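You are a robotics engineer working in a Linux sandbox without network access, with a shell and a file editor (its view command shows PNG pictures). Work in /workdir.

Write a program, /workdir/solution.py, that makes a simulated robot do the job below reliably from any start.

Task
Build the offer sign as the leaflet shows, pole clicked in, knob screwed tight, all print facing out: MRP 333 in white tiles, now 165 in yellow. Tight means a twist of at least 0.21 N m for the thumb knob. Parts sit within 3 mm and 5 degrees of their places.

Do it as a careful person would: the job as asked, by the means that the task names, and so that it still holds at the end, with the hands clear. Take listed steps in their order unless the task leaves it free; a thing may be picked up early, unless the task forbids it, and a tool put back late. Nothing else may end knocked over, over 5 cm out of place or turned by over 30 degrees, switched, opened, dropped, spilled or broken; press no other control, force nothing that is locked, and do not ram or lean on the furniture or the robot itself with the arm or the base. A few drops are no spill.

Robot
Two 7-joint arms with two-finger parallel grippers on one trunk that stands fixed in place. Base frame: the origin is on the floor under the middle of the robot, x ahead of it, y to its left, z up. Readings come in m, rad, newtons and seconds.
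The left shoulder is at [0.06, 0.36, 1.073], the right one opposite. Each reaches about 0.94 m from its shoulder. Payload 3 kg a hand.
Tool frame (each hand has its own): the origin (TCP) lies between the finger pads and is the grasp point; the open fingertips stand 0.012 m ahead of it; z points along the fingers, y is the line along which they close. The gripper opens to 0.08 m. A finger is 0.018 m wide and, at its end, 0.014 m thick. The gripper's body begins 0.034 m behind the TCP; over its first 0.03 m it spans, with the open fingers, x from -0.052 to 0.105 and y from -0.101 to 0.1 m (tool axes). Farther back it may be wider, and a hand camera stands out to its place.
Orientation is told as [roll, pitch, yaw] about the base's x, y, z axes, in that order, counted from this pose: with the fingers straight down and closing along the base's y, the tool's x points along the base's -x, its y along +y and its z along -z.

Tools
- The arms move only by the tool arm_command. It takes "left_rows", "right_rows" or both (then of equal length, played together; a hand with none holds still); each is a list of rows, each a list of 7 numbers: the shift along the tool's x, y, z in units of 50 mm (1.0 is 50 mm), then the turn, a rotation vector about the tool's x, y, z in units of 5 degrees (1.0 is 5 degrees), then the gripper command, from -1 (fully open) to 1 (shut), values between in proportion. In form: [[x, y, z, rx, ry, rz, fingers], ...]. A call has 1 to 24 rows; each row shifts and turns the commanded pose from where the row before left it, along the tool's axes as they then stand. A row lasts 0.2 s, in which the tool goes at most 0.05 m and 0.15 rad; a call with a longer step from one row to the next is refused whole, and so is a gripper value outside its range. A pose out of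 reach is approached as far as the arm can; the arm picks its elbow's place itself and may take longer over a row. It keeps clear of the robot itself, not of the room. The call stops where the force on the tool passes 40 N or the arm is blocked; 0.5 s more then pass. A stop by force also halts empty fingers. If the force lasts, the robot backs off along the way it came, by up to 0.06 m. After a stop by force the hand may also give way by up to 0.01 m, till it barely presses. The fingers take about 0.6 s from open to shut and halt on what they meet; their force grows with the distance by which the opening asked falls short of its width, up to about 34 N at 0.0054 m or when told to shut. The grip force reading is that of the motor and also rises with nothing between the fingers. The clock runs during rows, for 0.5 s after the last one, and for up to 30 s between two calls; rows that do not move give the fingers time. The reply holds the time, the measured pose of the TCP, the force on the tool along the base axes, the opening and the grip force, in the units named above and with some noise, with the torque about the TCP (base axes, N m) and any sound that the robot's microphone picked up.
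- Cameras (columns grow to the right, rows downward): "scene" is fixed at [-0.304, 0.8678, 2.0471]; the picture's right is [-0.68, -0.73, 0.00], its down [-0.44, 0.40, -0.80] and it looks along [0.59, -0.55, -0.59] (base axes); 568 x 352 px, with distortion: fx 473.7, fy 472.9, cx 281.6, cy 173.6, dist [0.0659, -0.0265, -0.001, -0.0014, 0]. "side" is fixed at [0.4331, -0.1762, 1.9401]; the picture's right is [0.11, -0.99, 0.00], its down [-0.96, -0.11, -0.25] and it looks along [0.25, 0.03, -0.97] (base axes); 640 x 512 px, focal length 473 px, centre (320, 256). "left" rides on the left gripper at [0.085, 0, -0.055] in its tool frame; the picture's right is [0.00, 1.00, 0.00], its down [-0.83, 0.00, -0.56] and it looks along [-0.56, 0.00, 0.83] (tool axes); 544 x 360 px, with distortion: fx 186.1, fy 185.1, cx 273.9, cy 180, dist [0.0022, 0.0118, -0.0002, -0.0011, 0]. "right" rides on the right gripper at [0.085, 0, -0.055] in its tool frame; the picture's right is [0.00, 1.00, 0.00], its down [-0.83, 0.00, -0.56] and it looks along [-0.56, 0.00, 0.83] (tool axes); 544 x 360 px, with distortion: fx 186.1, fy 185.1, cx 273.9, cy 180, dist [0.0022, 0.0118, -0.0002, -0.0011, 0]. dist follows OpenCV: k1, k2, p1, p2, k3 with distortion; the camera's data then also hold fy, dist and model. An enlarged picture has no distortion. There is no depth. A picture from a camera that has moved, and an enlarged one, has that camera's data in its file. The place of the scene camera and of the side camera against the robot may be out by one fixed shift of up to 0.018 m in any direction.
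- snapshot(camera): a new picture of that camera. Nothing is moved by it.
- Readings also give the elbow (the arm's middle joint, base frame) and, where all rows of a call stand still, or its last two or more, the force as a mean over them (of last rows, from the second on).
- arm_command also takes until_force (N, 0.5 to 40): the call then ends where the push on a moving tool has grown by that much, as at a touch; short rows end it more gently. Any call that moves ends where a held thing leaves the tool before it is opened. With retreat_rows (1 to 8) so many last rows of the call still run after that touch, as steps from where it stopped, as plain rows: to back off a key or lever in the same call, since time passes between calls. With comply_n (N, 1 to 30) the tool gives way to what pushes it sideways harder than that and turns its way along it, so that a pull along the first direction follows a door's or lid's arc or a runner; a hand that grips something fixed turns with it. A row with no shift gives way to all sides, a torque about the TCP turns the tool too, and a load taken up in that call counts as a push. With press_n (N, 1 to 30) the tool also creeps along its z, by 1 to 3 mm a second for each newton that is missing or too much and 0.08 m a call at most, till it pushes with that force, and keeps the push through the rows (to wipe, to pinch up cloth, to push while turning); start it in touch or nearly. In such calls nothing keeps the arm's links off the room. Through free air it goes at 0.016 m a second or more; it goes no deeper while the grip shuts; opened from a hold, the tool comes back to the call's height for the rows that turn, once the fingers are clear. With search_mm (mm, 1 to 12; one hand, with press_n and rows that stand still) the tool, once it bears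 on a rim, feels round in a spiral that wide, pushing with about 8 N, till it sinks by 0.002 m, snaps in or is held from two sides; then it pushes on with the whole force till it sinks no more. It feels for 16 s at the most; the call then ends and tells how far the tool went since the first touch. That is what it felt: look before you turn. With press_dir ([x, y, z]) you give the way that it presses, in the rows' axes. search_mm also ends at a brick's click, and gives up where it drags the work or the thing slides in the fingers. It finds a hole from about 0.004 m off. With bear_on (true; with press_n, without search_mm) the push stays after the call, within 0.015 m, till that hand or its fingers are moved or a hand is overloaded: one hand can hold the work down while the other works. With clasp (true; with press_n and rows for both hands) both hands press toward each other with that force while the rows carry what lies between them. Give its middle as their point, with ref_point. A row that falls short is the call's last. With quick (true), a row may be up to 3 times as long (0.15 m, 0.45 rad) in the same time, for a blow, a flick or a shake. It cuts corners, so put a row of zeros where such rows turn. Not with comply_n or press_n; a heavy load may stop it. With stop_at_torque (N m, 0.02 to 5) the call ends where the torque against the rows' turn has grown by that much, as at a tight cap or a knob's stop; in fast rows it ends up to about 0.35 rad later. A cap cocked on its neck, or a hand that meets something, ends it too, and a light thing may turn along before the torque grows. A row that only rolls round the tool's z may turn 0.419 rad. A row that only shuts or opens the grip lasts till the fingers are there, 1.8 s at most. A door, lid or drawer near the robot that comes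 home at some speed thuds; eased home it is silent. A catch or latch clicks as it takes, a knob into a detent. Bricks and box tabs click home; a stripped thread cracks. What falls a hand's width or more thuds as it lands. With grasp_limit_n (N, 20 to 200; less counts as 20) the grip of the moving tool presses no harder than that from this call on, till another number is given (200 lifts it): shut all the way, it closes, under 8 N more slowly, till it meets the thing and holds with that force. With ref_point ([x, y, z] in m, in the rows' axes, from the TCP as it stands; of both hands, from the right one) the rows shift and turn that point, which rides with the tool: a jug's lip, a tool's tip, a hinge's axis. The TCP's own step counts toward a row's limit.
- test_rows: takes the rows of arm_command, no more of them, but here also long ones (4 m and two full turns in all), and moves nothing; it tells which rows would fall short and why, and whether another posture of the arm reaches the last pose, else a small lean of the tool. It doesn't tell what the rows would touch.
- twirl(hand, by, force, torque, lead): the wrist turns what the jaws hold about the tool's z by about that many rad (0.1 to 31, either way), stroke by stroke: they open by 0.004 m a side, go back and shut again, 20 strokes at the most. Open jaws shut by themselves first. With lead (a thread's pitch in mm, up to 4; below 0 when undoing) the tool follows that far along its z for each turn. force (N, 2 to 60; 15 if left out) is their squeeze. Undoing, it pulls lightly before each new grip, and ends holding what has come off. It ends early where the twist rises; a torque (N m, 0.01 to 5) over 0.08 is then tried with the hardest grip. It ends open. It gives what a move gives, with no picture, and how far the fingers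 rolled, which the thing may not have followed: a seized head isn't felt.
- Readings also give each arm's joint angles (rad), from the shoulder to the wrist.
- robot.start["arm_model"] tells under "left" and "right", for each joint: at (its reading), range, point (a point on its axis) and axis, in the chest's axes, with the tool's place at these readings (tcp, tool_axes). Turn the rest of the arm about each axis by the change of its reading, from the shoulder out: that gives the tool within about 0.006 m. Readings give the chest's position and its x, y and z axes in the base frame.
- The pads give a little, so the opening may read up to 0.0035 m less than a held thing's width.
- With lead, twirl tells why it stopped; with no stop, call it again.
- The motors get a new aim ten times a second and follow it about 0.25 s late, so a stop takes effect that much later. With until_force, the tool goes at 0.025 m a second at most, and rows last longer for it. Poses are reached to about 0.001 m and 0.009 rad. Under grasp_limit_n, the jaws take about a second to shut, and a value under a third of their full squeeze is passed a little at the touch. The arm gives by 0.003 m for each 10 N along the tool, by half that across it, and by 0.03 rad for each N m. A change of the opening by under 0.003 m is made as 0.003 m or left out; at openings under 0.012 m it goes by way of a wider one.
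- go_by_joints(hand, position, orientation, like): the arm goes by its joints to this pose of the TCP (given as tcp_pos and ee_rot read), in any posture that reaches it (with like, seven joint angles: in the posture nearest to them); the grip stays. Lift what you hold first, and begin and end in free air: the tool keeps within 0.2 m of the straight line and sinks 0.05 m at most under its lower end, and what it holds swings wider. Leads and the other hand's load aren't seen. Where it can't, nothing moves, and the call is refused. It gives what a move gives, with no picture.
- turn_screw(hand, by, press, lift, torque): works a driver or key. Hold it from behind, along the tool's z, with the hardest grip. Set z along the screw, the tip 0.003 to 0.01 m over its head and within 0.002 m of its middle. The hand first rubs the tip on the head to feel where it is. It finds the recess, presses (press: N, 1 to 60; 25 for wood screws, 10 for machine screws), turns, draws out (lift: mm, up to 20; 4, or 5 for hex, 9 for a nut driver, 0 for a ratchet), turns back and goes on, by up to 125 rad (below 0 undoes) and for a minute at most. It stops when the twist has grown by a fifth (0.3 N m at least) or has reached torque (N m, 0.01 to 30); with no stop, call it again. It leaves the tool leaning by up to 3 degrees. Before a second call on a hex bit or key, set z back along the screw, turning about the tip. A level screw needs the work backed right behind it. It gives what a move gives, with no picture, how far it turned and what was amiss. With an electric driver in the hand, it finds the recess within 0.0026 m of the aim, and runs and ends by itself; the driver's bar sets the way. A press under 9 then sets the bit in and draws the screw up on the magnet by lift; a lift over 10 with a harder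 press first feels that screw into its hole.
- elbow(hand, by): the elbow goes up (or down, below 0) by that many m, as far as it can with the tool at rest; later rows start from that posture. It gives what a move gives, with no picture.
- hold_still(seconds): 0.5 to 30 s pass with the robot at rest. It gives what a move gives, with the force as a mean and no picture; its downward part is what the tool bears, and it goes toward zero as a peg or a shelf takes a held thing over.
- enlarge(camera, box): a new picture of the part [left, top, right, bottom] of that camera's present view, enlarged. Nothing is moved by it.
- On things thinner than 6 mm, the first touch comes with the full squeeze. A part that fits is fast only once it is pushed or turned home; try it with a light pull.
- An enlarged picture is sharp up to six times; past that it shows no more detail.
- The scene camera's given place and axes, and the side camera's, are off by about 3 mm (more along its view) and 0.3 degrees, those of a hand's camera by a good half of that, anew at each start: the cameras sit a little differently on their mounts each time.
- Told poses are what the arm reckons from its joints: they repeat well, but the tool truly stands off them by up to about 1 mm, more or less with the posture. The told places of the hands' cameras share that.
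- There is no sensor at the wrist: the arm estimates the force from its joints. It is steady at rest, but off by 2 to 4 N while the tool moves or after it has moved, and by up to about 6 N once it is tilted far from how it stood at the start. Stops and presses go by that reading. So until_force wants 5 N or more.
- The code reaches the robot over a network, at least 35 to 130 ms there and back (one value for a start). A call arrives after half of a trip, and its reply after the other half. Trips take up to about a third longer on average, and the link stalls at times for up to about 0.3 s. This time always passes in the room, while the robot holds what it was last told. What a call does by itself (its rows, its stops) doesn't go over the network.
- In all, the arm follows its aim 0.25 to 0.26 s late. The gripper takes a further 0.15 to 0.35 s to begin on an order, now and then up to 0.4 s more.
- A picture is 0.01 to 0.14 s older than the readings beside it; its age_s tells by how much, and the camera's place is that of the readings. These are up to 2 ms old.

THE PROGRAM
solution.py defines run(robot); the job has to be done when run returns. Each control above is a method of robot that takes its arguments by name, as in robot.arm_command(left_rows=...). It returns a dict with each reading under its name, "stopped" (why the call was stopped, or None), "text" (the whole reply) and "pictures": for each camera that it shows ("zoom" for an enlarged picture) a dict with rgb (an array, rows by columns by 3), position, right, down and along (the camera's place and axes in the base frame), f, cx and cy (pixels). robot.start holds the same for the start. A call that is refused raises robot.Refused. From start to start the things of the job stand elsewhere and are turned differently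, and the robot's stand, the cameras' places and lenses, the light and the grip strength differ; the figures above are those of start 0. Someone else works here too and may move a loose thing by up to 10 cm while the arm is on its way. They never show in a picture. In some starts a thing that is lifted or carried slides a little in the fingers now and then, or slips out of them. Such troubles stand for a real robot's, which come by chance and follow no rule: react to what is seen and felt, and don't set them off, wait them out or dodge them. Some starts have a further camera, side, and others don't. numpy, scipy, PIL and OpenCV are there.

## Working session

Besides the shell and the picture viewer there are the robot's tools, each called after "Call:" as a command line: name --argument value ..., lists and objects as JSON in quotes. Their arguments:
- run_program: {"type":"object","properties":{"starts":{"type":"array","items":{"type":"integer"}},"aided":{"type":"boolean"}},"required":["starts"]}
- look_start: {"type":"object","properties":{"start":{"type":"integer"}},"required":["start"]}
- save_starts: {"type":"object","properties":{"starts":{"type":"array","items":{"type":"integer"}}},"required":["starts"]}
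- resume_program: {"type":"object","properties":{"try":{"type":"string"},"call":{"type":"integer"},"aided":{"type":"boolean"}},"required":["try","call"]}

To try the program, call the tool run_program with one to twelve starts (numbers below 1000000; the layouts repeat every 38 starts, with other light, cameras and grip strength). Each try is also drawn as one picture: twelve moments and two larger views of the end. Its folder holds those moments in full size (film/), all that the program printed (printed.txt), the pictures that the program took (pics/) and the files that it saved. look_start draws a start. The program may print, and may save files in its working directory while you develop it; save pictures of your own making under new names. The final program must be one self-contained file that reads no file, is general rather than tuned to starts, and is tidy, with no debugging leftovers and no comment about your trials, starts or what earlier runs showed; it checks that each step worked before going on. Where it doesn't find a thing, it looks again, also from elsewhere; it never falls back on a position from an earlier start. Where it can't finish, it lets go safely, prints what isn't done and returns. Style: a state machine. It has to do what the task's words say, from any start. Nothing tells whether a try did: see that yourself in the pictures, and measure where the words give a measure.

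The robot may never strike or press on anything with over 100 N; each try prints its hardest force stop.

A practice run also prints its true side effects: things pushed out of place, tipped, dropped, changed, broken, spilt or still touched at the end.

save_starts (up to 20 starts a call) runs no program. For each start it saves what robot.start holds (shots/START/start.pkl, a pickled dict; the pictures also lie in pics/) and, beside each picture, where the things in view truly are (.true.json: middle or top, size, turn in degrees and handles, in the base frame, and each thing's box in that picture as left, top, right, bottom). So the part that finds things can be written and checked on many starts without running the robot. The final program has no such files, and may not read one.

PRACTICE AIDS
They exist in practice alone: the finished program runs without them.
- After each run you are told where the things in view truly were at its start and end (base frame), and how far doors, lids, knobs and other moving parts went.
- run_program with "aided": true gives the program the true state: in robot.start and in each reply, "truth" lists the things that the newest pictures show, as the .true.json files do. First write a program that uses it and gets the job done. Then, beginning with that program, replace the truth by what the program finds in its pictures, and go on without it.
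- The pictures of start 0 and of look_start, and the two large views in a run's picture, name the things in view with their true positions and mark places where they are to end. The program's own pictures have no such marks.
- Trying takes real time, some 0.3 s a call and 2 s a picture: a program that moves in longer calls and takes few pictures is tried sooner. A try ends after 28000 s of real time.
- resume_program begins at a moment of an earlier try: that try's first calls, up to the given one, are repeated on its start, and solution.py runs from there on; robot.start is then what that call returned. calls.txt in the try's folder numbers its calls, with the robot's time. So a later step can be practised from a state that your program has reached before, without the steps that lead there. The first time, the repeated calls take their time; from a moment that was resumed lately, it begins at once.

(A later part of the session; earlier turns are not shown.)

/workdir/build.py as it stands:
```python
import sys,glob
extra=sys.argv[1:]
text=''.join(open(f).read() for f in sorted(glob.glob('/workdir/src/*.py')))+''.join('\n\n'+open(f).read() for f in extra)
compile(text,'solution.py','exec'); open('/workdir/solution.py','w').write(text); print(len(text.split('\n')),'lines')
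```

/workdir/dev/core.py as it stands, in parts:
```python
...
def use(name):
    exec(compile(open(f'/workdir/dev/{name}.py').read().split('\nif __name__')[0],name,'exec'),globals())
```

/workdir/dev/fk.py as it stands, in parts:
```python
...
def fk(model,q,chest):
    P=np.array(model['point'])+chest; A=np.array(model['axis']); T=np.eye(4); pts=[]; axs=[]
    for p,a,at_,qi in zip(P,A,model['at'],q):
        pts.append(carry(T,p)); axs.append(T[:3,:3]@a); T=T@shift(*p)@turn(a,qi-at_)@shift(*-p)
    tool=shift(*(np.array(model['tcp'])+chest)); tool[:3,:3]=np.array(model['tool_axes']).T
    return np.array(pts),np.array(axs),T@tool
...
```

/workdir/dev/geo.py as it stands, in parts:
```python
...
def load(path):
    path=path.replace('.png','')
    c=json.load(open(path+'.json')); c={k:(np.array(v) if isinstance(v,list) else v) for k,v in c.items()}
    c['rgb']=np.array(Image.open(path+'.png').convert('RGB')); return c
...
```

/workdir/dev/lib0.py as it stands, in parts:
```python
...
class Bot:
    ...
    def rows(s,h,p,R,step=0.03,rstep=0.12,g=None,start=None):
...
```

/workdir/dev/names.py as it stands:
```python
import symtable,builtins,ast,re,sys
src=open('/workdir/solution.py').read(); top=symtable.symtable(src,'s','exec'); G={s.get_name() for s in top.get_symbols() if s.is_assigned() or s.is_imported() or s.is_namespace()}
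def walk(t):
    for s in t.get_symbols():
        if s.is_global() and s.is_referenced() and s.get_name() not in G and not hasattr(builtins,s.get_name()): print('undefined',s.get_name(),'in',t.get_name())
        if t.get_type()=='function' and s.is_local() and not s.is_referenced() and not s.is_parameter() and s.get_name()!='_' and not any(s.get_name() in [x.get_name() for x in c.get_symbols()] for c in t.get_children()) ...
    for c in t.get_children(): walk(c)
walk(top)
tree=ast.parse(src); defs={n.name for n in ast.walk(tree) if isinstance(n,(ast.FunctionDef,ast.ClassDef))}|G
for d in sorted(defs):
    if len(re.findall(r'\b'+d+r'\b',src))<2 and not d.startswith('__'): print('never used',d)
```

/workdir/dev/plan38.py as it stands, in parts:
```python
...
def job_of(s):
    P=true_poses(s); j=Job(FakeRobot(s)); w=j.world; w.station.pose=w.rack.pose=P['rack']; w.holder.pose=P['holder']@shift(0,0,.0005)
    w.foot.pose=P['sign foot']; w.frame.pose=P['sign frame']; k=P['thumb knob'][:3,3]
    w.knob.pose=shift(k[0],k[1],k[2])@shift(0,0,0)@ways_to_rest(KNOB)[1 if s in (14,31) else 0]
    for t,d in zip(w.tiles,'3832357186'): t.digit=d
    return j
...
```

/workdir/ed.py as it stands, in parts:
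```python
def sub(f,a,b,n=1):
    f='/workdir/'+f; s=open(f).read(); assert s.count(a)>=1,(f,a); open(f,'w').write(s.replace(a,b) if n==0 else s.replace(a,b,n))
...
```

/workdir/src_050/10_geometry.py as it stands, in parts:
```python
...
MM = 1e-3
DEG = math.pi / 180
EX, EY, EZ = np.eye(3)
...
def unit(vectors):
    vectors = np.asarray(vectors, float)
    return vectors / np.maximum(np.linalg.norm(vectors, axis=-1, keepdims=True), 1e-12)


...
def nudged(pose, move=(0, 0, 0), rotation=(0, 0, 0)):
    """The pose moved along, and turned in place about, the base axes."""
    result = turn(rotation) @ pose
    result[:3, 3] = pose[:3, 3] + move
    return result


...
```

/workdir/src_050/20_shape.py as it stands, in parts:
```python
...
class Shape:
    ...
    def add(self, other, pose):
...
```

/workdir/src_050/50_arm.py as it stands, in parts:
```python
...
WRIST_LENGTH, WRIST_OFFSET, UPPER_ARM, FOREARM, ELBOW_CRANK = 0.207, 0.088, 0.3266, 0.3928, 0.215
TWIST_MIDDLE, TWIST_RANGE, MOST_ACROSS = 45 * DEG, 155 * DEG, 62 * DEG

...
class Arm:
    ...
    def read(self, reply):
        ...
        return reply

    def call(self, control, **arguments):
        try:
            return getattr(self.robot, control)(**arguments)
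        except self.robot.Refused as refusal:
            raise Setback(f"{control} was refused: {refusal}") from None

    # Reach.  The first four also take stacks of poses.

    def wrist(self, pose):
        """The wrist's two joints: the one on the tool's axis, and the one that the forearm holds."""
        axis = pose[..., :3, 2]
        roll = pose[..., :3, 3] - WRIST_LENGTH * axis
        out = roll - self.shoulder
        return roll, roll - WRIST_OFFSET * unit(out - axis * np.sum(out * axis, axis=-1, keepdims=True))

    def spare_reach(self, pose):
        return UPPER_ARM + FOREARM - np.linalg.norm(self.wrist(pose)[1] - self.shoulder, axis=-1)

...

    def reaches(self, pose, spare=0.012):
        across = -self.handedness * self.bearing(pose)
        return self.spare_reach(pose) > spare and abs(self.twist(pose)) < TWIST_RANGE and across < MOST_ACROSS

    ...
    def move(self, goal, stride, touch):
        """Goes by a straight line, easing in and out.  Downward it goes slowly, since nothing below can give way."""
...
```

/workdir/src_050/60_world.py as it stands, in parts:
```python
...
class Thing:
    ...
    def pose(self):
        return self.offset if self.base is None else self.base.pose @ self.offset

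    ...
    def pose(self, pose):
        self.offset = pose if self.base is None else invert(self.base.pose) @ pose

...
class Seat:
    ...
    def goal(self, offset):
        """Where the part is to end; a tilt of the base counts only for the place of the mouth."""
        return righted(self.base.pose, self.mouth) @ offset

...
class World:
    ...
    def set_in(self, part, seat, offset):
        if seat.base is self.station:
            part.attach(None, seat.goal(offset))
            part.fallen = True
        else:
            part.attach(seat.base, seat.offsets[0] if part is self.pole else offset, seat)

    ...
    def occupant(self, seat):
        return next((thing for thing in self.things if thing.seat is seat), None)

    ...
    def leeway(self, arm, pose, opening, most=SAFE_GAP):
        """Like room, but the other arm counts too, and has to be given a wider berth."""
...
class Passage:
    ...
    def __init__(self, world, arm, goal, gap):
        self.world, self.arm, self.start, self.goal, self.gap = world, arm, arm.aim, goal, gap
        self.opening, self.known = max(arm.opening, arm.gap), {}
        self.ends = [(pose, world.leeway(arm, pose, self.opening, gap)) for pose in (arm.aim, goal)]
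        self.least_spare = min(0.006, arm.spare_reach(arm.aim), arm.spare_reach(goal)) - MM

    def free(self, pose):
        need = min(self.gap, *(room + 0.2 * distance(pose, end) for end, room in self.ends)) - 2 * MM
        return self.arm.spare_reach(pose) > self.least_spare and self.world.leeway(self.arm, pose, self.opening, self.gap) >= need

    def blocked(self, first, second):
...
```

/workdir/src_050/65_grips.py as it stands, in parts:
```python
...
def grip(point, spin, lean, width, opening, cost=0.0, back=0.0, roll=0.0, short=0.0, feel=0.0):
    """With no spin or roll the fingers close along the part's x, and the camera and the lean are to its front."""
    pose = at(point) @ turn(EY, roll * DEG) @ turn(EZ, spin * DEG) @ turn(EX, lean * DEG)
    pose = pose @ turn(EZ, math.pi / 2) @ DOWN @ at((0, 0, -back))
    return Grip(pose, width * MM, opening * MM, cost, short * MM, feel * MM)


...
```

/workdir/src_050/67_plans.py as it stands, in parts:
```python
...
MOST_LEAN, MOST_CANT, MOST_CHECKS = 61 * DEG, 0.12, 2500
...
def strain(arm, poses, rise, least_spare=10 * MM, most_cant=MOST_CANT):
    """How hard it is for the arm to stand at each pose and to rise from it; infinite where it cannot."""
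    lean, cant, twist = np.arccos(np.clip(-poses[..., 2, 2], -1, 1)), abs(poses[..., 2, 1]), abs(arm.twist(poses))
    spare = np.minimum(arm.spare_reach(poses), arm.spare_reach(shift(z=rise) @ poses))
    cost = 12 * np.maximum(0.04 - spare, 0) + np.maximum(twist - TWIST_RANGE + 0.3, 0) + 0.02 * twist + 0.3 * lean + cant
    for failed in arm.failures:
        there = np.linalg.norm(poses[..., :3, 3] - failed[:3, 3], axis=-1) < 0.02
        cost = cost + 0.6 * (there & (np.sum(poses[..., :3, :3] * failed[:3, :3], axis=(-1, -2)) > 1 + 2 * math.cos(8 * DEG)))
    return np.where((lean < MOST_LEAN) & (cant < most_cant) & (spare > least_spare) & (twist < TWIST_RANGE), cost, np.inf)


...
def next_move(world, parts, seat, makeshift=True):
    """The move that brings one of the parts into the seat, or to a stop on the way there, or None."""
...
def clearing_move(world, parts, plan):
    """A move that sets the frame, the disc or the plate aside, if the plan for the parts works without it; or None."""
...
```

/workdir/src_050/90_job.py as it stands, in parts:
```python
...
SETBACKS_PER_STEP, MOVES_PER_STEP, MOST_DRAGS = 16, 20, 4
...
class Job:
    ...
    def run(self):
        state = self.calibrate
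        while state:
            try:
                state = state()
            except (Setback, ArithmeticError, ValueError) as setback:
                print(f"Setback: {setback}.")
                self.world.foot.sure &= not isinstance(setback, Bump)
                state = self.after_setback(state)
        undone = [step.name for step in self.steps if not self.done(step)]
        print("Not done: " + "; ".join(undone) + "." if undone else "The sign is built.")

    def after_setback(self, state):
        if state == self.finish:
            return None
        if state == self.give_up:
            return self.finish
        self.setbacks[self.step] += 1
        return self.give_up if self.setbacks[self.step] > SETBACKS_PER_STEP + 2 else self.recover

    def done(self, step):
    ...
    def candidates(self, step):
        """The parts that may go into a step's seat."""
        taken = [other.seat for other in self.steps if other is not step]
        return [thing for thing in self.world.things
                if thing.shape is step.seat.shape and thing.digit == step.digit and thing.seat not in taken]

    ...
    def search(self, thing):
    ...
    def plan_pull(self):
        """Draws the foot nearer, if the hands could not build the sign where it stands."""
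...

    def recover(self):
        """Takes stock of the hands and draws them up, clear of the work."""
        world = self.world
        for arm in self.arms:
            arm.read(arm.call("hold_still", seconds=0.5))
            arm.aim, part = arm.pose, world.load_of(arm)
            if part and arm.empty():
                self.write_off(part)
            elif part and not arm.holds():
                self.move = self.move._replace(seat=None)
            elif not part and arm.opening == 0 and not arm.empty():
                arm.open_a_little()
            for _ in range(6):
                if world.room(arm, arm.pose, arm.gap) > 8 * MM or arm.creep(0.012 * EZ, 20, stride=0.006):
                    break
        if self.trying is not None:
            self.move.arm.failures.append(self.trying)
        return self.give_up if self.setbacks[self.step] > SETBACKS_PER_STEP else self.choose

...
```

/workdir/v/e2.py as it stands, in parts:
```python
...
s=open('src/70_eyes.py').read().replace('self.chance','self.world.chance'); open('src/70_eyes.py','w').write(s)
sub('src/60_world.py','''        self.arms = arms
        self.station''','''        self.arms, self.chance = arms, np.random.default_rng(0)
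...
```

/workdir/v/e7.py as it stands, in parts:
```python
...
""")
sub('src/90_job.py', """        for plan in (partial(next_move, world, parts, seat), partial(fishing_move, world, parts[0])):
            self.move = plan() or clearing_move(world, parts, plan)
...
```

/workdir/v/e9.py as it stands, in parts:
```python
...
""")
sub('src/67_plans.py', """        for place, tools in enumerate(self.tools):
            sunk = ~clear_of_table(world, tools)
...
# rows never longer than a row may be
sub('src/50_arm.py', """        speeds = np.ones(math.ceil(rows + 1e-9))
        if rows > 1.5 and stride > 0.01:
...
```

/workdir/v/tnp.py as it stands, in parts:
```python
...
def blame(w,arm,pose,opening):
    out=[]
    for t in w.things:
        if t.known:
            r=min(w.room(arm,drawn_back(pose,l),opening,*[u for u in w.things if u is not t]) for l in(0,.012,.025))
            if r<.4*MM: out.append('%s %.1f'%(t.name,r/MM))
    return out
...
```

```bash
cd /workdir && cat > v/e12.py <<'EOF'
from ed import *
f='src/50_arm.py'
sub(f,'TWIST_MIDDLE, TWIST_RANGE, MOST_ACROSS = 45 * DEG, 155 * DEG, 62 * DEG','TWIST_MIDDLE, TWIST_RANGE, MOST_ACROSS, MOST_COCK = 45 * DEG, 155 * DEG, 62 * DEG, 28 * DEG')
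sub(f,'# Reach.  The first four also take stacks of poses.','# Reach.  The first five also take stacks of poses.')
sub(f,'''    def reaches(self, pose, spare=0.012):
''','''    def cock(self, pose):
        """How far the fingers point above the line of the forearm."""
        out, axis = self.wrist(pose)[1] - self.shoulder, pose[..., :3, 2]
        span = np.linalg.norm(out, axis=-1)
        droop = np.arccos(np.clip((FOREARM ** 2 + span ** 2 - UPPER_ARM ** 2) / (2 * FOREARM * span), -1, 1))
        forearm = np.arcsin(out[..., 2] / span) - droop - math.atan(ELBOW_CRANK)
        return np.arctan2(np.sum(axis * unit(out * (1, 1, 0)), axis=-1), -axis[..., 2]) - math.pi / 2 - forearm

    def reaches(self, pose, spare=0.012):
''')
f='src/67_plans.py'
sub(f,'''    return np.where((lean < MOST_LEAN) & (cant < most_cant) & (spare > least_spare) & (twist < TWIST_RANGE), cost, np.inf)
''','''    joints_allow = (spare > least_spare) & (twist < TWIST_RANGE) & (arm.cock(poses) < MOST_COCK)
    return np.where((lean < MOST_LEAN) & (cant < most_cant) & joints_allow, cost, np.inf)
''')
f='src/60_world.py'
sub(f,'''        self.least_spare = min(0.006, arm.spare_reach(arm.aim), arm.spare_reach(goal)) - MM
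''','''        self.least_spare = min(0.006, arm.spare_reach(arm.aim), arm.spare_reach(goal)) - MM
        self.most_cock = max(MOST_COCK, arm.cock(arm.aim), arm.cock(goal)) + 3 * DEG
''')
sub(f,'''        return self.arm.spare_reach(pose) > self.least_spare and self.world.leeway(self.arm, pose, self.opening, self.gap) >= need
''','''        joints_allow = self.arm.spare_reach(pose) > self.least_spare and self.arm.cock(pose) < self.most_cock
        return joints_allow and self.world.leeway(self.arm, pose, self.opening, self.gap) >= need
''')
f='src/90_job.py'
sub(f,'''                self.world.foot.sure &= not isinstance(setback, Bump)
                state = self.after_setback(state)
''','''                state = self.after_setback(state, setback)
''')
sub(f,'''    def after_setback(self, state):
        if state == self.finish:
''','''    def after_setback(self, state, setback):
        self.world.foot.sure &= not isinstance(setback, Bump)
        if state == self.finish:
''')
sub(f,'''        return self.give_up if self.setbacks[self.step] > SETBACKS_PER_STEP + 2 else self.recover
''','''        if self.setbacks[self.step] > SETBACKS_PER_STEP + 2:
            return self.give_up
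        return partial(self.recover, 4 if isinstance(setback, NoWay) else 1)
''')
sub(f,'''    def recover(self):
        """Takes stock of the hands and draws them up, clear of the work."""
''','''    def recover(self, blame):
        """Takes stock of the hands and draws them up, clear of the work.  The pose that failed is shunned by its blame."""
''')
sub(f,'''            self.move.arm.failures.append(self.trying)
''','''            self.move.arm.failures += [self.trying] * blame
''')
EOF
PYTHONPATH=. python3 v/e12.py
cat > v/tcock.py <<'EOF'
exec(open('/workdir/dev/fk.py').read().split("if __name__")[0])
import re
d=pickle.load(open('shots/2/start.pkl','rb')); R=type('R',(),{'start':d}); rows=[('053','left',[-0.721, 0.466, 0.578, 2.372, 0.012, -0.578, -0.382],'')]
for f in sorted(glob.glob('runs/0[345]*/log.txt')):
    L=open(f).read().split('\n')
    for i,l in enumerate(L):
        m=re.search(r'go failed (\w+).* q (\[.*\])',l)
        if m: rows.append((f[5:-8],m[1],eval(m[2]),L[i+1][10:50]))
seen=set()
for name,side,q,why in rows:
    arm=Arm(R,side); p,a,T=fk(d['arm_model'][side],q,np.array(d['chest position']))
    if (q[5]<0.05 or 'short' in why or arm.cock(T)>.2) and (name,why) not in seen:
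        seen.add((name,why)); print(name,side,q,'cock %.2f'%arm.cock(T),why)
EOF
python3 v/tcock.py | cut -c1-150; cat dev/plan38.py; cat dev/routes38.py
```

```text
053 left [-0.721, 0.466, 0.578, 2.372, 0.012, -0.578, -0.382] cock 0.59 
032_start57 right [-0.11, 1.17, 0.2, 0.87, -0.55, 0.45, -2.66] cock -0.39  the right arm fell short 
033_start11 right [0.67, 1.1, 0.01, 0.63, -0.14, 1.46, 2.08] cock -1.46  the right arm fell short 
033_start7 left [2.84, -0.42, -2.66, 1.74, 2.73, -0.58, -3.52] cock -0.19  the left arm fell short 
033_start7 left [2.83, -0.42, -2.65, 1.75, 2.7, -0.58, -3.51] cock -0.18  arm_command was refused: row 1 steps fa
033_start7 left [2.77, -0.34, -2.63, 1.86, 2.77, -0.57, -3.62] cock -0.21 
034_start88 right [0.44, -0.94, -1.03, 2.48, -2.86, -0.57, 1.86] cock -0.59  fit white tile 0.92 moved [-0.8 -0.1  0
034_start95 right [-2.7, 0.92, 2.12, 2.48, -2.86, -0.57, 1.87] cock -0.58  fit white tile 0.91 moved [-0.2  0.3  0
036_start114 left [-2.42, 1.24, 1.95, 2.84, -1.92, 0.52, 2.05] cock 0.35  fit white tile 0.73 moved [-0.2 -0.4 -0
036_start139 left [2.87, -0.15, -2.6, 2.41, 0.88, -0.27, -3.65] cock 0.25  the left arm fell short 
036_start139 left [2.28, 0.41, -2.84, 2.53, -2.04, -0.58, -1.29] cock -0.12  go_by_joints was refused: it found no w
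036_start139 left [2.21, 0.56, -2.85, 2.55, -2.19, -0.58, -1.2] cock -0.22  the yellow tile could not be set down 
036_start139 left [2.08, 0.58, -2.85, 2.77, -1.88, -0.57, -1.67] cock -0.08 
039_start167 right [-2.85, -0.3, 2.48, 2.31, -1.65, -0.57, 0.51] cock 0.14  the right arm fell short 
039_start167 right [-0.81, -0.2, 0.22, 2.35, -2.5, -0.57, 2.04] cock -0.28  fit yellow tile 0.88 moved [-1.5  0.1  
039_start184 right [0.43, -0.93, -1.04, 2.48, -2.84, -0.57, 1.85] cock -0.57  fit white tile 0.89 moved [-1.1 -0.9  0
043_start190 left [0.48, -0.93, -1.05, 2.46, -2.86, -0.57, 1.86] cock -0.56  fit frame 0.51 moved [ 0.2 -0.1 -0.5] 0
043_start190 left [1.3, 0.75, -0.79, 1.86, 0.11, 0.04, 0.65] cock 0.02  the left arm was stopped: stopped in ro
043_start192 right [0.41, -0.92, -1.03, 2.47, -2.85, -0.57, 1.89] cock -0.56  fit white tile 0.87 moved [-1.9  1.1  0
043_start194 left [1.78, 0.93, -1.13, 1.99, 1.1, -0.08, -3.16] cock 0.32  the left arm was stopped: stopped in ro
043_start195 left [-2.83, 0.9, 2.25, 2.9, -1.78, 0.06, 0.88] cock 0.22  fit white tile 0.88 moved [-1.  -0.2  0
043_start196 left [-0.3, 0.02, 0.64, 2.3, -1.77, 0.13, 1.87] cock 0.26  the left arm was stopped: the held thin
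043_start196 left [1.94, 1.73, -1.64, 2.1, 2.09, 0.75, -3.64] cock 0.39  the left arm fell short 
043_start198 left [-2.1, -0.36, 2.85, 2.0, -0.81, -0.18, 0.83] cock 0.19  side 0.69 bias [-0.6 -0.8  1.5] span 27
043_start198 left [0.44, -0.94, -1.04, 2.48, -2.86, -0.57, 1.88] cock -0.59 [[601, -16, 105], [603, 39, 116], [513, 
043_start198 left [0.65, -1.21, -0.9, 2.5, 2.76, -0.57, -3.64] cock -0.55 [[607, -16, 105], [607, 39, 115], [509, 
043_start198 left [-0.52, -0.62, 1.38, 2.89, 0.04, -0.57, 0.33] cock 0.66  fit disc 0.46 moved [-1.6 -0.2  0.1] 0.
047_start248 right [0.08, 0.36, -0.13, 2.35, -0.02, -0.58, 0.06] cock 0.58  the right arm fell short 
047_start249 left [0.43, -0.93, -1.03, 2.47, -2.85, -0.57, 1.87] cock -0.57  fit frame 0.54 moved [1.4 1.6 0.1] 0.2d
exec(open('/workdir/dev/core.py').read()); use('survey11')
def job_of(s):
    P=true_poses(s); j=Job(FakeRobot(s)); w=j.world; w.station.pose=w.rack.pose=P['rack']; w.holder.pose=P['holder']@shift(0,0,.0005)
    w.foot.pose=P['sign foot']; w.frame.pose=P['sign frame']; k=P['thumb knob'][:3,3]
    w.knob.pose=shift(k[0],k[1],k[2])@shift(0,0,0)@ways_to_rest(KNOB)[1 if s in (14,31) else 0]
    for t,d in zip(w.tiles,'3832357186'): t.digit=d
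    return j
def desc(p,start):
    z=(start@p.grip.pose)[:3,2]; return '%s%2.0f/%.1f%s'%(p.arm.side[0].upper(),math.degrees(math.acos(min(1,-z[2]))),p.cost,'M' if p.grip.cost>2 else 'e' if p.grip.short>.008 else ' ')
if __name__=='__main__':
  for s in map(int,sys.argv[1:]):
    t0=time.time(); j=job_of(s); w=j.world; arms=j.arms
    j.knob_sought=True; j.plan_pull(); d=j.pull; P=1; w.foot.pose=nudged(w.foot.pose,d); t1=time.time()
    out=['%2d d%3.0f,%3.0f%s tw%s'%(s,-d[0]/MM,d[1]/MM,'' if P else '!',twirl_stand(arms,w.foot.pose@at((0,0,12+54.5+118.9)))[0].side[0])]
    for st in j.steps:
        while not w.occupant(st.seat):
            m=next_move(w,j.candidates(st),st.seat) or clearing_move(w,j.candidates(st),st.seat)
            if not m: out.append('--NONE--'); j.candidates(st)[0].attach(st.seat.base,st.seat.offsets[0],st.seat); break
            out.append(desc(m,m.part.pose)+('' if m.seat is st.seat else '>'))
            w.set_in(m.part,m.seat,m.offset)
    print(' '.join(out),'%.0f+%.0fs'%(t1-t0,time.time()-t1),flush=True)
exec(open('/workdir/dev/core.py').read()); use('plan38')
def put(arm,pose,opening): arm.pose=arm.aim=pose; arm.gap=arm.opening=opening
def leg(w,arm,goal,name,out):
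    t0=time.time(); o=w.other(arm)
    if distance(o.pose,o.rest)>.02:
        try: w.route(o,o.rest)
        except NoWay: out.append('PARK!')
        put(o,o.rest,o.gap)
    try: way=w.route(arm,goal); s='%d'%len(way)
    except NoWay: s='NOWAY'
    if s=="NOWAY" or time.time()-t0>2: out.append('%s:%s(%.0fs)'%(name,s,time.time()-t0))
    put(arm,goal,arm.gap)
def play(j,m,out):
    w=j.world; arm,part,each=m.arm,m.part,m.grip; tool=part.pose@each.pose; j.move=m
    leg(w,arm,arm.within_reach(drawn_back(tool,.06),.01),'to '+part.name,out)
    put(arm,raised(tool,part.lift),each.width); arm.opening=0; part.attach(arm,invert(each.pose))
    leg(w,arm,arm.within_reach(j.tool_goal(m.seat.entry+.015),.003),'carry '+part.name,out)
    put(arm,arm.within_reach(raised(j.tool_goal(each.short),.028),.003),each.width+RELEASE); w.set_in(part,m.seat,m.offset)
if __name__=='__main__':
  for s in map(int,sys.argv[1:]):
    t0=time.time(); j=job_of(s); w=j.world; j.knob_sought=True; j.plan_pull(); w.foot.pose=nudged(w.foot.pose,j.pull); out=[]
    for a in j.arms: put(a,a.rest,.08)
    for st in j.steps:
        while not w.occupant(st.seat):
            m=next_move(w,j.candidates(st),st.seat) or clearing_move(w,j.candidates(st),st.seat); play(j,m,out)
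        if st.seat.shape is KNOB:
            arm,stand=twirl_stand(j.arms,w.knob.pose); leg(w,arm,arm.within_reach(raised(stand,.03),.006),'twirl',out)
        if st.seat.shape in TILES:
            arm,stand=pressing_stand(w,w.occupant(st.seat)); leg(w,arm,arm.within_reach(raised(stand,.028),.003),'press',out)
    print(s,' '.join(out),'%.0fs'%(time.time()-t0),flush=True)
```

```bash
cd /workdir && sed -i 's/clearing_move(w,j.candidates(st),st.seat)/clearing_move(w,j.candidates(st),partial(next_move,w,j.candidates(st),st.seat))/' dev/plan38.py dev/routes38.py && sed 's#^if __name__==.__main__.:#MOST_COCK=9\nif 1:#' dev/plan38.py > v/plan_old.py && (timeout 560 python3 dev/plan38.py $(seq 0 37) > v/p_new.txt 2>&1 & timeout 560 python3 v/plan_old.py $(seq 0 37) > v/p_old.txt 2>&1; wait); wc -l v/p_new.txt v/p_old.txt; diff <(sed 's/ [0-9]*+[0-9]*s$//' v/p_old.txt) <(sed 's/ [0-9]*+[0-9]*s$//' v/p_new.txt); head -3 v/p_new.txt
```

```text
  38 v/p_new.txt
  38 v/p_old.txt
  76 total
10c10
<  9 d 40,  0 twr R10/1.1  R 9/1.2  R10/1.1  L28/1.1e R42/1.2e L49/1.3e R28/1.1e R28/1.1e L49/1.6e R18/1.3  R 0/1.2 
---
>  9 d 40,  0 twr R10/1.1  R 9/1.2  R10/1.1  L28/1.1e R42/1.2e L49/1.3e R28/1.1e R28/1.1e R49/1.6e R18/1.3  R 0/1.2 
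15c15
< 14 d -0,  0 twl R20/1.2  R17/1.5  R40/3.4 > R40/1.7  L28/1.1e L 0/2.6 > L28/1.1e L28/1.1e L28/1.1e L28/1.1e L28/1.1e L 0/1.0  L18/1.2 
---
> 14 d -0,  0 twl R20/1.2  R17/1.5  R40/4.8 > L50/3.2 > L56/1.5  L28/1.1e L 0/2.6 > L28/1.1e L28/1.1e L28/1.1e L28/1.1e L28/1.1e L 0/1.0  L18/1.2 
21c21
< 20 d 64,  0 twr R20/1.2  R 9/1.2  R59/4.0M> R50/2.2  L28/1.1e L 0/2.6 > L28/1.1e L28/1.1e L28/1.1e L28/1.1e L35/1.1e R18/1.2  R31/4.0M
---
> 20 d 64,  0 twr R20/1.2  R 9/1.2  R44/4.0M> R50/2.2  L28/1.1e L 0/2.6 > L28/1.1e L28/1.1e L28/1.1e L28/1.1e L35/1.1e R18/1.2  R46/4.0M
36c36
< 35 d 40,  0 twr R10/1.1  R 9/1.2  R10/1.1  L28/1.1e R35/1.1e L49/1.3e R28/1.1e R28/1.1e L49/1.5e R27/1.3  R 0/1.2 
---
> 35 d 40,  0 twr R10/1.1  R 9/1.2  R10/1.1  L28/1.1e R35/1.1e L49/1.3e R28/1.1e R28/1.1e R49/1.6e R27/1.3  R 0/1.2 
 0 d 48,  0 twr R20/1.2  R17/1.3  R10/1.1  L28/1.1e L 0/2.6 > L28/1.1e L28/1.1e L28/1.1e R28/1.1e R35/1.1e R18/1.3  R 0/1.1  1+0s
 1 d 56,  0 twr R10/1.1  R 9/1.2  R27/1.4  L28/1.1e L 0/2.6 > L28/1.1e L28/1.1e L28/1.1e L28/1.1e L28/1.1e R18/1.2  R 0/1.0  1+0s
 2 d 64,  0 twl R20/1.2  R17/1.4  R20/1.2  L28/1.1e L 0/2.6 > L28/1.1e L28/1.1e L28/1.1e L28/1.1e L 0/2.6 > L28/1.1e R27/1.8  R27/1.6  5+1s
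```

```bash
cd /workdir && (timeout 560 python3 dev/routes38.py $(seq 0 2 37) > v/r0.txt 2>&1 & timeout 560 python3 dev/routes38.py $(seq 1 2 37) > v/r1.txt 2>&1; wait); cat v/r0.txt v/r1.txt | cut -c1-120 | grep -c .; grep -h "NOWAY\|PARK\|Error" v/r0.txt v/r1.txt
```

```text
37
```

```bash
cd /workdir && cat > v/tc2.py <<'EOF'
exec(open('/workdir/dev/core.py').read()); use('plan38')
MOST_COCK=9
for s in range(38):
    j=job_of(s); w=j.world; j.knob_sought=True; j.plan_pull(); w.foot.pose=nudged(w.foot.pose,j.pull); out=[]
    for st in j.steps:
        while not w.occupant(st.seat):
            c=j.candidates(st); m=next_move(w,c,st.seat) or clearing_move(w,c,partial(next_move,w,c,st.seat))
            for kind,T in (('take',m.part.pose@m.grip.pose),('put',m.seat.goal(m.offset)@m.grip.pose)):
                k=m.arm.cock(T)/DEG; o=unit((m.arm.wrist(T)[1]-m.arm.shoulder)*(1,1,0)); lat=math.degrees(math.asin(np.cross(EZ,o)@T[:3,2]))
                if k>18: out.append('%s %s %s cock %.0f lat %.0f'%(m.part.name,m.arm.side,kind,k,lat))
            w.set_in(m.part,m.seat,m.offset)
    if out: print(s,out,flush=True)
EOF
python3 v/tc2.py; cat v/r0.txt v/r1.txt | awk '{print $1}' | sort -n | tr '\n' ' '
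```

```text
9 ['yellow tile left take cock 24 lat 5', 'white tile left take cock 31 lat 5']
14 ['knob right put cock 35 lat 25']
16 ['yellow tile left take cock 19 lat 4']
19 ['white tile left take cock 24 lat 10']
20 ['disc right take cock 41 lat -1']
31 ['knob right put cock 27 lat 28']
32 ['white tile left take cock 24 lat 10']
35 ['yellow tile left take cock 24 lat 5', 'white tile left take cock 31 lat 5']
0 1 2 3 4 5 6 7 8 9 10 11 12 13 14 15 16 17 18 19 20 21 22 23 24 25 26 27 28 29 30 31 32 33 34 35 36 
```

```bash
cd /workdir && cat > v/e13.py <<'EOF'
from ed import *
f='src/50_arm.py'
sub(f,'62 * DEG, 28 * DEG','62 * DEG, 30 * DEG')
sub(f,'''        """How far the fingers point above the line of the forearm."""
''','''        """How far the fingers point above the line of the forearm.  It counts for less if they also point aside."""
''')
sub(f,'''        span = np.linalg.norm(out, axis=-1)
        droop''','''        span, level = np.linalg.norm(out, axis=-1), unit(out * (1, 1, 0))
        droop''')
sub(f,'''        return np.arctan2(np.sum(axis * unit(out * (1, 1, 0)), axis=-1), -axis[..., 2]) - math.pi / 2 - forearm
''','''        fingers = np.arctan2(np.sum(axis * level, axis=-1), -axis[..., 2]) - math.pi / 2
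        return fingers - forearm - 0.4 * abs(np.cross(axis, level)[..., 2])
''')
EOF
PYTHONPATH=. python3 v/e13.py; (timeout 560 python3 dev/plan38.py $(seq 0 37) > v/p_new.txt 2>&1 & timeout 560 python3 dev/routes38.py 9 14 20 31 35 37 5 19 > v/r0.txt 2>&1; wait); diff <(sed 's/ [0-9]*+[0-9]*s$//' v/p_old.txt) <(sed 's/ [0-9]*+[0-9]*s$//' v/p_new.txt); cut -c1-200 v/r0.txt; python3 v/tcock.py | grep "053\|248"; for s in 266 275 277 269; do grep -c . runs/051_start$s/calls.txt; done; grep -h -B7 "disc did not go in\|plate did not go in" runs/04[479]_start2*/log.txt | grep "held\|SETBACK\|side" | cut -c1-150 | head -70
```

```text
21c21
< 20 d 64,  0 twr R20/1.2  R 9/1.2  R59/4.0M> R50/2.2  L28/1.1e L 0/2.6 > L28/1.1e L28/1.1e L28/1.1e L28/1.1e L35/1.1e R18/1.2  R31/4.0M
---
> 20 d 64,  0 twr R20/1.2  R 9/1.2  R44/4.0M> R50/2.2  L28/1.1e L 0/2.6 > L28/1.1e L28/1.1e L28/1.1e L28/1.1e L35/1.1e R18/1.2  R46/4.0M
9 carry frame:3(3s) carry yellow tile:4(2s) carry yellow tile:3(3s) carry white tile:2(2s) carry white tile:5(3s) carry white tile:4(2s) 27s
14 carry frame:3(2s) carry yellow tile:3(2s) carry yellow tile:3(2s) carry yellow tile:4(2s) carry yellow tile:5(3s) carry white tile:5(3s) carry white tile:4(2s) carry white tile:4(2s) carry disc:3(2
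20 carry pole:4(2s) carry frame:6(4s) carry yellow tile:3(2s) carry yellow tile:5(3s) carry yellow tile:3(3s) carry white tile:4(2s) carry white tile:4(3s) carry white tile:4(3s) carry name plate:4(2s
31 carry frame:4(3s) carry yellow tile:3(2s) carry yellow tile:3(2s) carry yellow tile:5(2s) carry yellow tile:3(3s) carry white tile:3(2s) carry white tile:4(2s) carry white tile:4(2s) carry disc:2(2
35 carry frame:3(3s) carry yellow tile:4(2s) carry yellow tile:3(3s) carry white tile:3(2s) carry white tile:6(2s) carry name plate:5(2s) 26s
37 carry frame:4(3s) carry yellow tile:3(2s) carry yellow tile:5(2s) carry yellow tile:3(3s) carry white tile:4(2s) carry white tile:3(3s) carry white tile:4(2s) 30s
5 carry pole:3(2s) carry frame:6(5s) carry yellow tile:4(2s) carry yellow tile:3(2s) carry yellow tile:4(3s) carry yellow tile:4(3s) carry white tile:5(3s) carry white tile:4(3s) carry white tile:3(2s
19 carry frame:3(3s) carry yellow tile:3(2s) carry yellow tile:3(2s) carry yellow tile:3(3s) carry yellow tile:4(3s) carry white tile:5(3s) carry white tile:4(2s) carry name plate:4(2s) 31s
053 left [-0.721, 0.466, 0.578, 2.372, 0.012, -0.578, -0.382] cock 0.55 
047_start248 right [0.08, 0.36, -0.13, 2.35, -0.02, -0.58, 0.06] cock 0.57  the right arm fell short 
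532
504
488
544
      o100 side 0.53 bias [ 0.1  0.  -0.2] span 267 slant 79 yaw -9
      o101 held name plate 2 0.57/0.58/0.69 moved [ 0.4 -2.3 -0.5] 0.4deg  err [-1.6 -0.3 -0. ] h1 tilt1
   SETBACK the name plate did not go in height 13.2
      o167 held disc 1 0.37/0.37/0.15 moved [ 1.  -0.1 -0.4] 0.6deg  err [0.3 1.  0.6] h0 tilt8
   SETBACK the disc did not go in height 12.9
      o169 side 0.55 bias [-0.6 -0.1  1.2] span 336 slant 68 yaw -90
      o170 held disc 2 0.43/0.50/0.77 moved [ 0.8 -0.3  0. ] 1.3deg  err [ 0.2  1.  -0.1] h1 tilt8
   SETBACK the disc did not go in height 13.1
      o172 side 0.47 bias [-0.6 -0.1  1.2] span 338 slant 68 yaw -91
      o173 held disc 2 0.40/0.41/0.49 moved [ 0.   0.1 -0.1] 0.5deg  err [0.1 1.4 0.2] h1 tilt7
   SETBACK the disc did not go in height 13.1
      o175 side 0.46 bias [-0.4 -0.1  1.2] span 337 slant 68 yaw -90
      o176 held disc 2 0.41/0.41/0.47 moved [-0.1 -0.  -0.1] 0.6deg  err [0.3 0.7 0.4] h1 tilt7
   SETBACK the disc did not go in height 13.2
      o178 side 0.58 bias [-0.4 -0.1  1. ] span 338 slant 68 yaw -91
      o179 held disc 2 0.42/0.49/0.80 moved [ 0.2 -0.2  0.2] 0.8deg  err [0.5 1.  1.1] h2 tilt7
   SETBACK the disc did not go in height 13.1
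      o181 side 0.55 bias [-0.3 -0.1  1.3] span 339 slant 68 yaw -91
      o182 held disc 2 0.41/0.43/0.48 moved [-0.4  0.1 -0.2] 0.5deg  err [ 0.6  1.3 -0. ] h1 tilt7
   SETBACK the disc did not go in height 13.3
      o184 side 0.45 bias [-0.4 -0.   1. ] span 338 slant 68 yaw -90
      o185 held disc 2 0.39/0.39/0.47 moved [0.2 0.2 0.5] 0.2deg  err [0.4 1.7 0.7] h1 tilt7
   SETBACK the disc did not go in height 13.8
      o187 side 0.46 bias [-0.4 -0.4  1.3] span 344 slant 56 yaw -90
      o188 held disc 2 0.40/0.40/0.43 moved [-0.5 -0.  -0.6] 1.2deg  err [0.1 1.  0.8] h-0 tilt6
   SETBACK the disc did not go in height 12.8
      o190 side 0.47 bias [-0.5 -0.1  1.7] span 338 slant 68 yaw -90
      o191 held disc 2 0.43/0.53/0.79 moved [ 0.5 -0.2  0.3] 1.0deg  err [0.4 0.7 0.5] h0 tilt7
   SETBACK the disc did not go in height 13.3
      o193 side 0.52 bias [-0.4 -0.2  0.5] span 344 slant 56 yaw -90
      o194 held disc 2 0.42/0.42/0.42 moved [-0.2 -0.1 -0.3] 1.1deg  err [ 0.7  0.4 -0. ] h0 tilt6
   SETBACK the disc did not go in height 13.1
      o196 side 0.50 bias [-0.8 -0.1  0.6] span 343 slant 56 yaw -90
      o197 held disc 2 0.39/0.49/0.66 moved [0.2 0.1 0.3] 0.9deg  err [ 0.7  1.2 -0. ] h1 tilt6
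   SETBACK the disc did not go in height 13.3
      o199 side 0.51 bias [-0.2 -0.3  1. ] span 344 slant 56 yaw -90
      o200 held disc 2 0.39/0.42/0.41 moved [ 0.1 -0.1 -0.1] 0.2deg  err [0.7 1.1 1.1] h1 tilt6
   SETBACK the disc did not go in height 13.1
      o202 side 0.46 bias [-0.3 -0.1  1.4] span 339 slant 68 yaw -91
      o203 held disc 2 0.42/0.42/0.48 moved [ 0.1 -0.1  0.1] 0.3deg  err [0.6 0.5 0.8] h1 tilt6
   SETBACK the disc did not go in height 13.2
      o115 side 0.36 bias [0.5 0.7 1.4] span 274 slant 79 yaw -45
      o116 held disc 2 0.24/0.42/0.48 moved [ 0.4 -2.5 -9.6] 4.5deg  err [0.2 0.8 4. ] h-0 tilt5
   SETBACK the disc did not go in height 3.7
```

```bash
cd /workdir && ls && diff -rq src src_050; diff -r src src_050 | head -150; cmp solution.py final_051.py && echo same
```

```text
build.py
dev
ed.py
final_051.py
mkres.py
mont.py
pics
runs
shots
solution.py
src
src_029
src_031
src_032
src_033
src_034
src_034a
src_036
src_038
src_039
src_040
src_044
src_047
src_048
src_050
start0
tab.py
v
Files src/50_arm.py and src_050/50_arm.py differ
Files src/60_world.py and src_050/60_world.py differ
Files src/67_plans.py and src_050/67_plans.py differ
Files src/90_job.py and src_050/90_job.py differ
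diff -r src/50_arm.py src_050/50_arm.py
25c25
< TWIST_MIDDLE, TWIST_RANGE, MOST_ACROSS, MOST_COCK = 45 * DEG, 155 * DEG, 62 * DEG, 30 * DEG
---
> TWIST_MIDDLE, TWIST_RANGE, MOST_ACROSS = 45 * DEG, 155 * DEG, 62 * DEG
71c71
<     # Reach.  The first five also take stacks of poses.
---
>     # Reach.  The first four also take stacks of poses.
91,99d90
< 
<     def cock(self, pose):
<         """How far the fingers point above the line of the forearm.  It counts for less if they also point aside."""
<         out, axis = self.wrist(pose)[1] - self.shoulder, pose[..., :3, 2]
<         span, level = np.linalg.norm(out, axis=-1), unit(out * (1, 1, 0))
<         droop = np.arccos(np.clip((FOREARM ** 2 + span ** 2 - UPPER_ARM ** 2) / (2 * FOREARM * span), -1, 1))
<         forearm = np.arcsin(out[..., 2] / span) - droop - math.atan(ELBOW_CRANK)
<         fingers = np.arctan2(np.sum(axis * level, axis=-1), -axis[..., 2]) - math.pi / 2
<         return fingers - forearm - 0.4 * abs(np.cross(axis, level)[..., 2])
diff -r src/60_world.py src_050/60_world.py
230d229
<         self.most_cock = max(MOST_COCK, arm.cock(arm.aim), arm.cock(goal)) + 3 * DEG
234,235c233
<         joints_allow = self.arm.spare_reach(pose) > self.least_spare and self.arm.cock(pose) < self.most_cock
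<         return joints_allow and self.world.leeway(self.arm, pose, self.opening, self.gap) >= need
---
>         return self.arm.spare_reach(pose) > self.least_spare and self.world.leeway(self.arm, pose, self.opening, self.gap) >= need
diff -r src/67_plans.py src_050/67_plans.py
21,22c21
<     joints_allow = (spare > least_spare) & (twist < TWIST_RANGE) & (arm.cock(poses) < MOST_COCK)
<     return np.where((lean < MOST_LEAN) & (cant < most_cant) & joints_allow, cost, np.inf)
---
>     return np.where((lean < MOST_LEAN) & (cant < most_cant) & (spare > least_spare) & (twist < TWIST_RANGE), cost, np.inf)
diff -r src/90_job.py src_050/90_job.py
42c42,43
<                 state = self.after_setback(state, setback)
---
>                 self.world.foot.sure &= not isinstance(setback, Bump)
>                 state = self.after_setback(state)
46,47c47
<     def after_setback(self, state, setback):
<         self.world.foot.sure &= not isinstance(setback, Bump)
---
>     def after_setback(self, state):
53,55c53
<         if self.setbacks[self.step] > SETBACKS_PER_STEP + 2:
<             return self.give_up
<         return partial(self.recover, 4 if isinstance(setback, NoWay) else 1)
---
>         return self.give_up if self.setbacks[self.step] > SETBACKS_PER_STEP + 2 else self.recover
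457,458c455,456
<     def recover(self, blame):
<         """Takes stock of the hands and draws them up, clear of the work.  The pose that failed is shunned by its blame."""
---
>     def recover(self):
>         """Takes stock of the hands and draws them up, clear of the work."""
473c471
<             self.move.arm.failures += [self.trying] * blame
---
>             self.move.arm.failures.append(self.trying)
same
```

```bash
cd /workdir && cp -r src src_054 && python3 build.py && python3 dev/names.py; wc -l solution.py; python3 -c "import ast;ast.parse(open('solution.py').read())"; cp solution.py final_054.py; grep -n "open(\|pickle\|truth" solution.py | head
```

```text
2916 lines
unused side in finger_marks
unused grain in gradients
unused grad_x in edge_map
unused grad_y in edge_map
unused points in exposure
unused rough in find
unused level in find
unused blurs in fit
unused feet in relief
unused ring in scatter
unused grip in follow
unused side in calibrate
unused forearm in room
unused top in detours
unused back in detours
unused cants in __init__
unused base in store_stops
unused others in free_spots
unused gaps in free_spots
unused rests in table_stops
unused grips in next_move
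unused kinds in next_move
unused points in fishing_move
unused band in survey
unused taken in candidates
2915 solution.py
```

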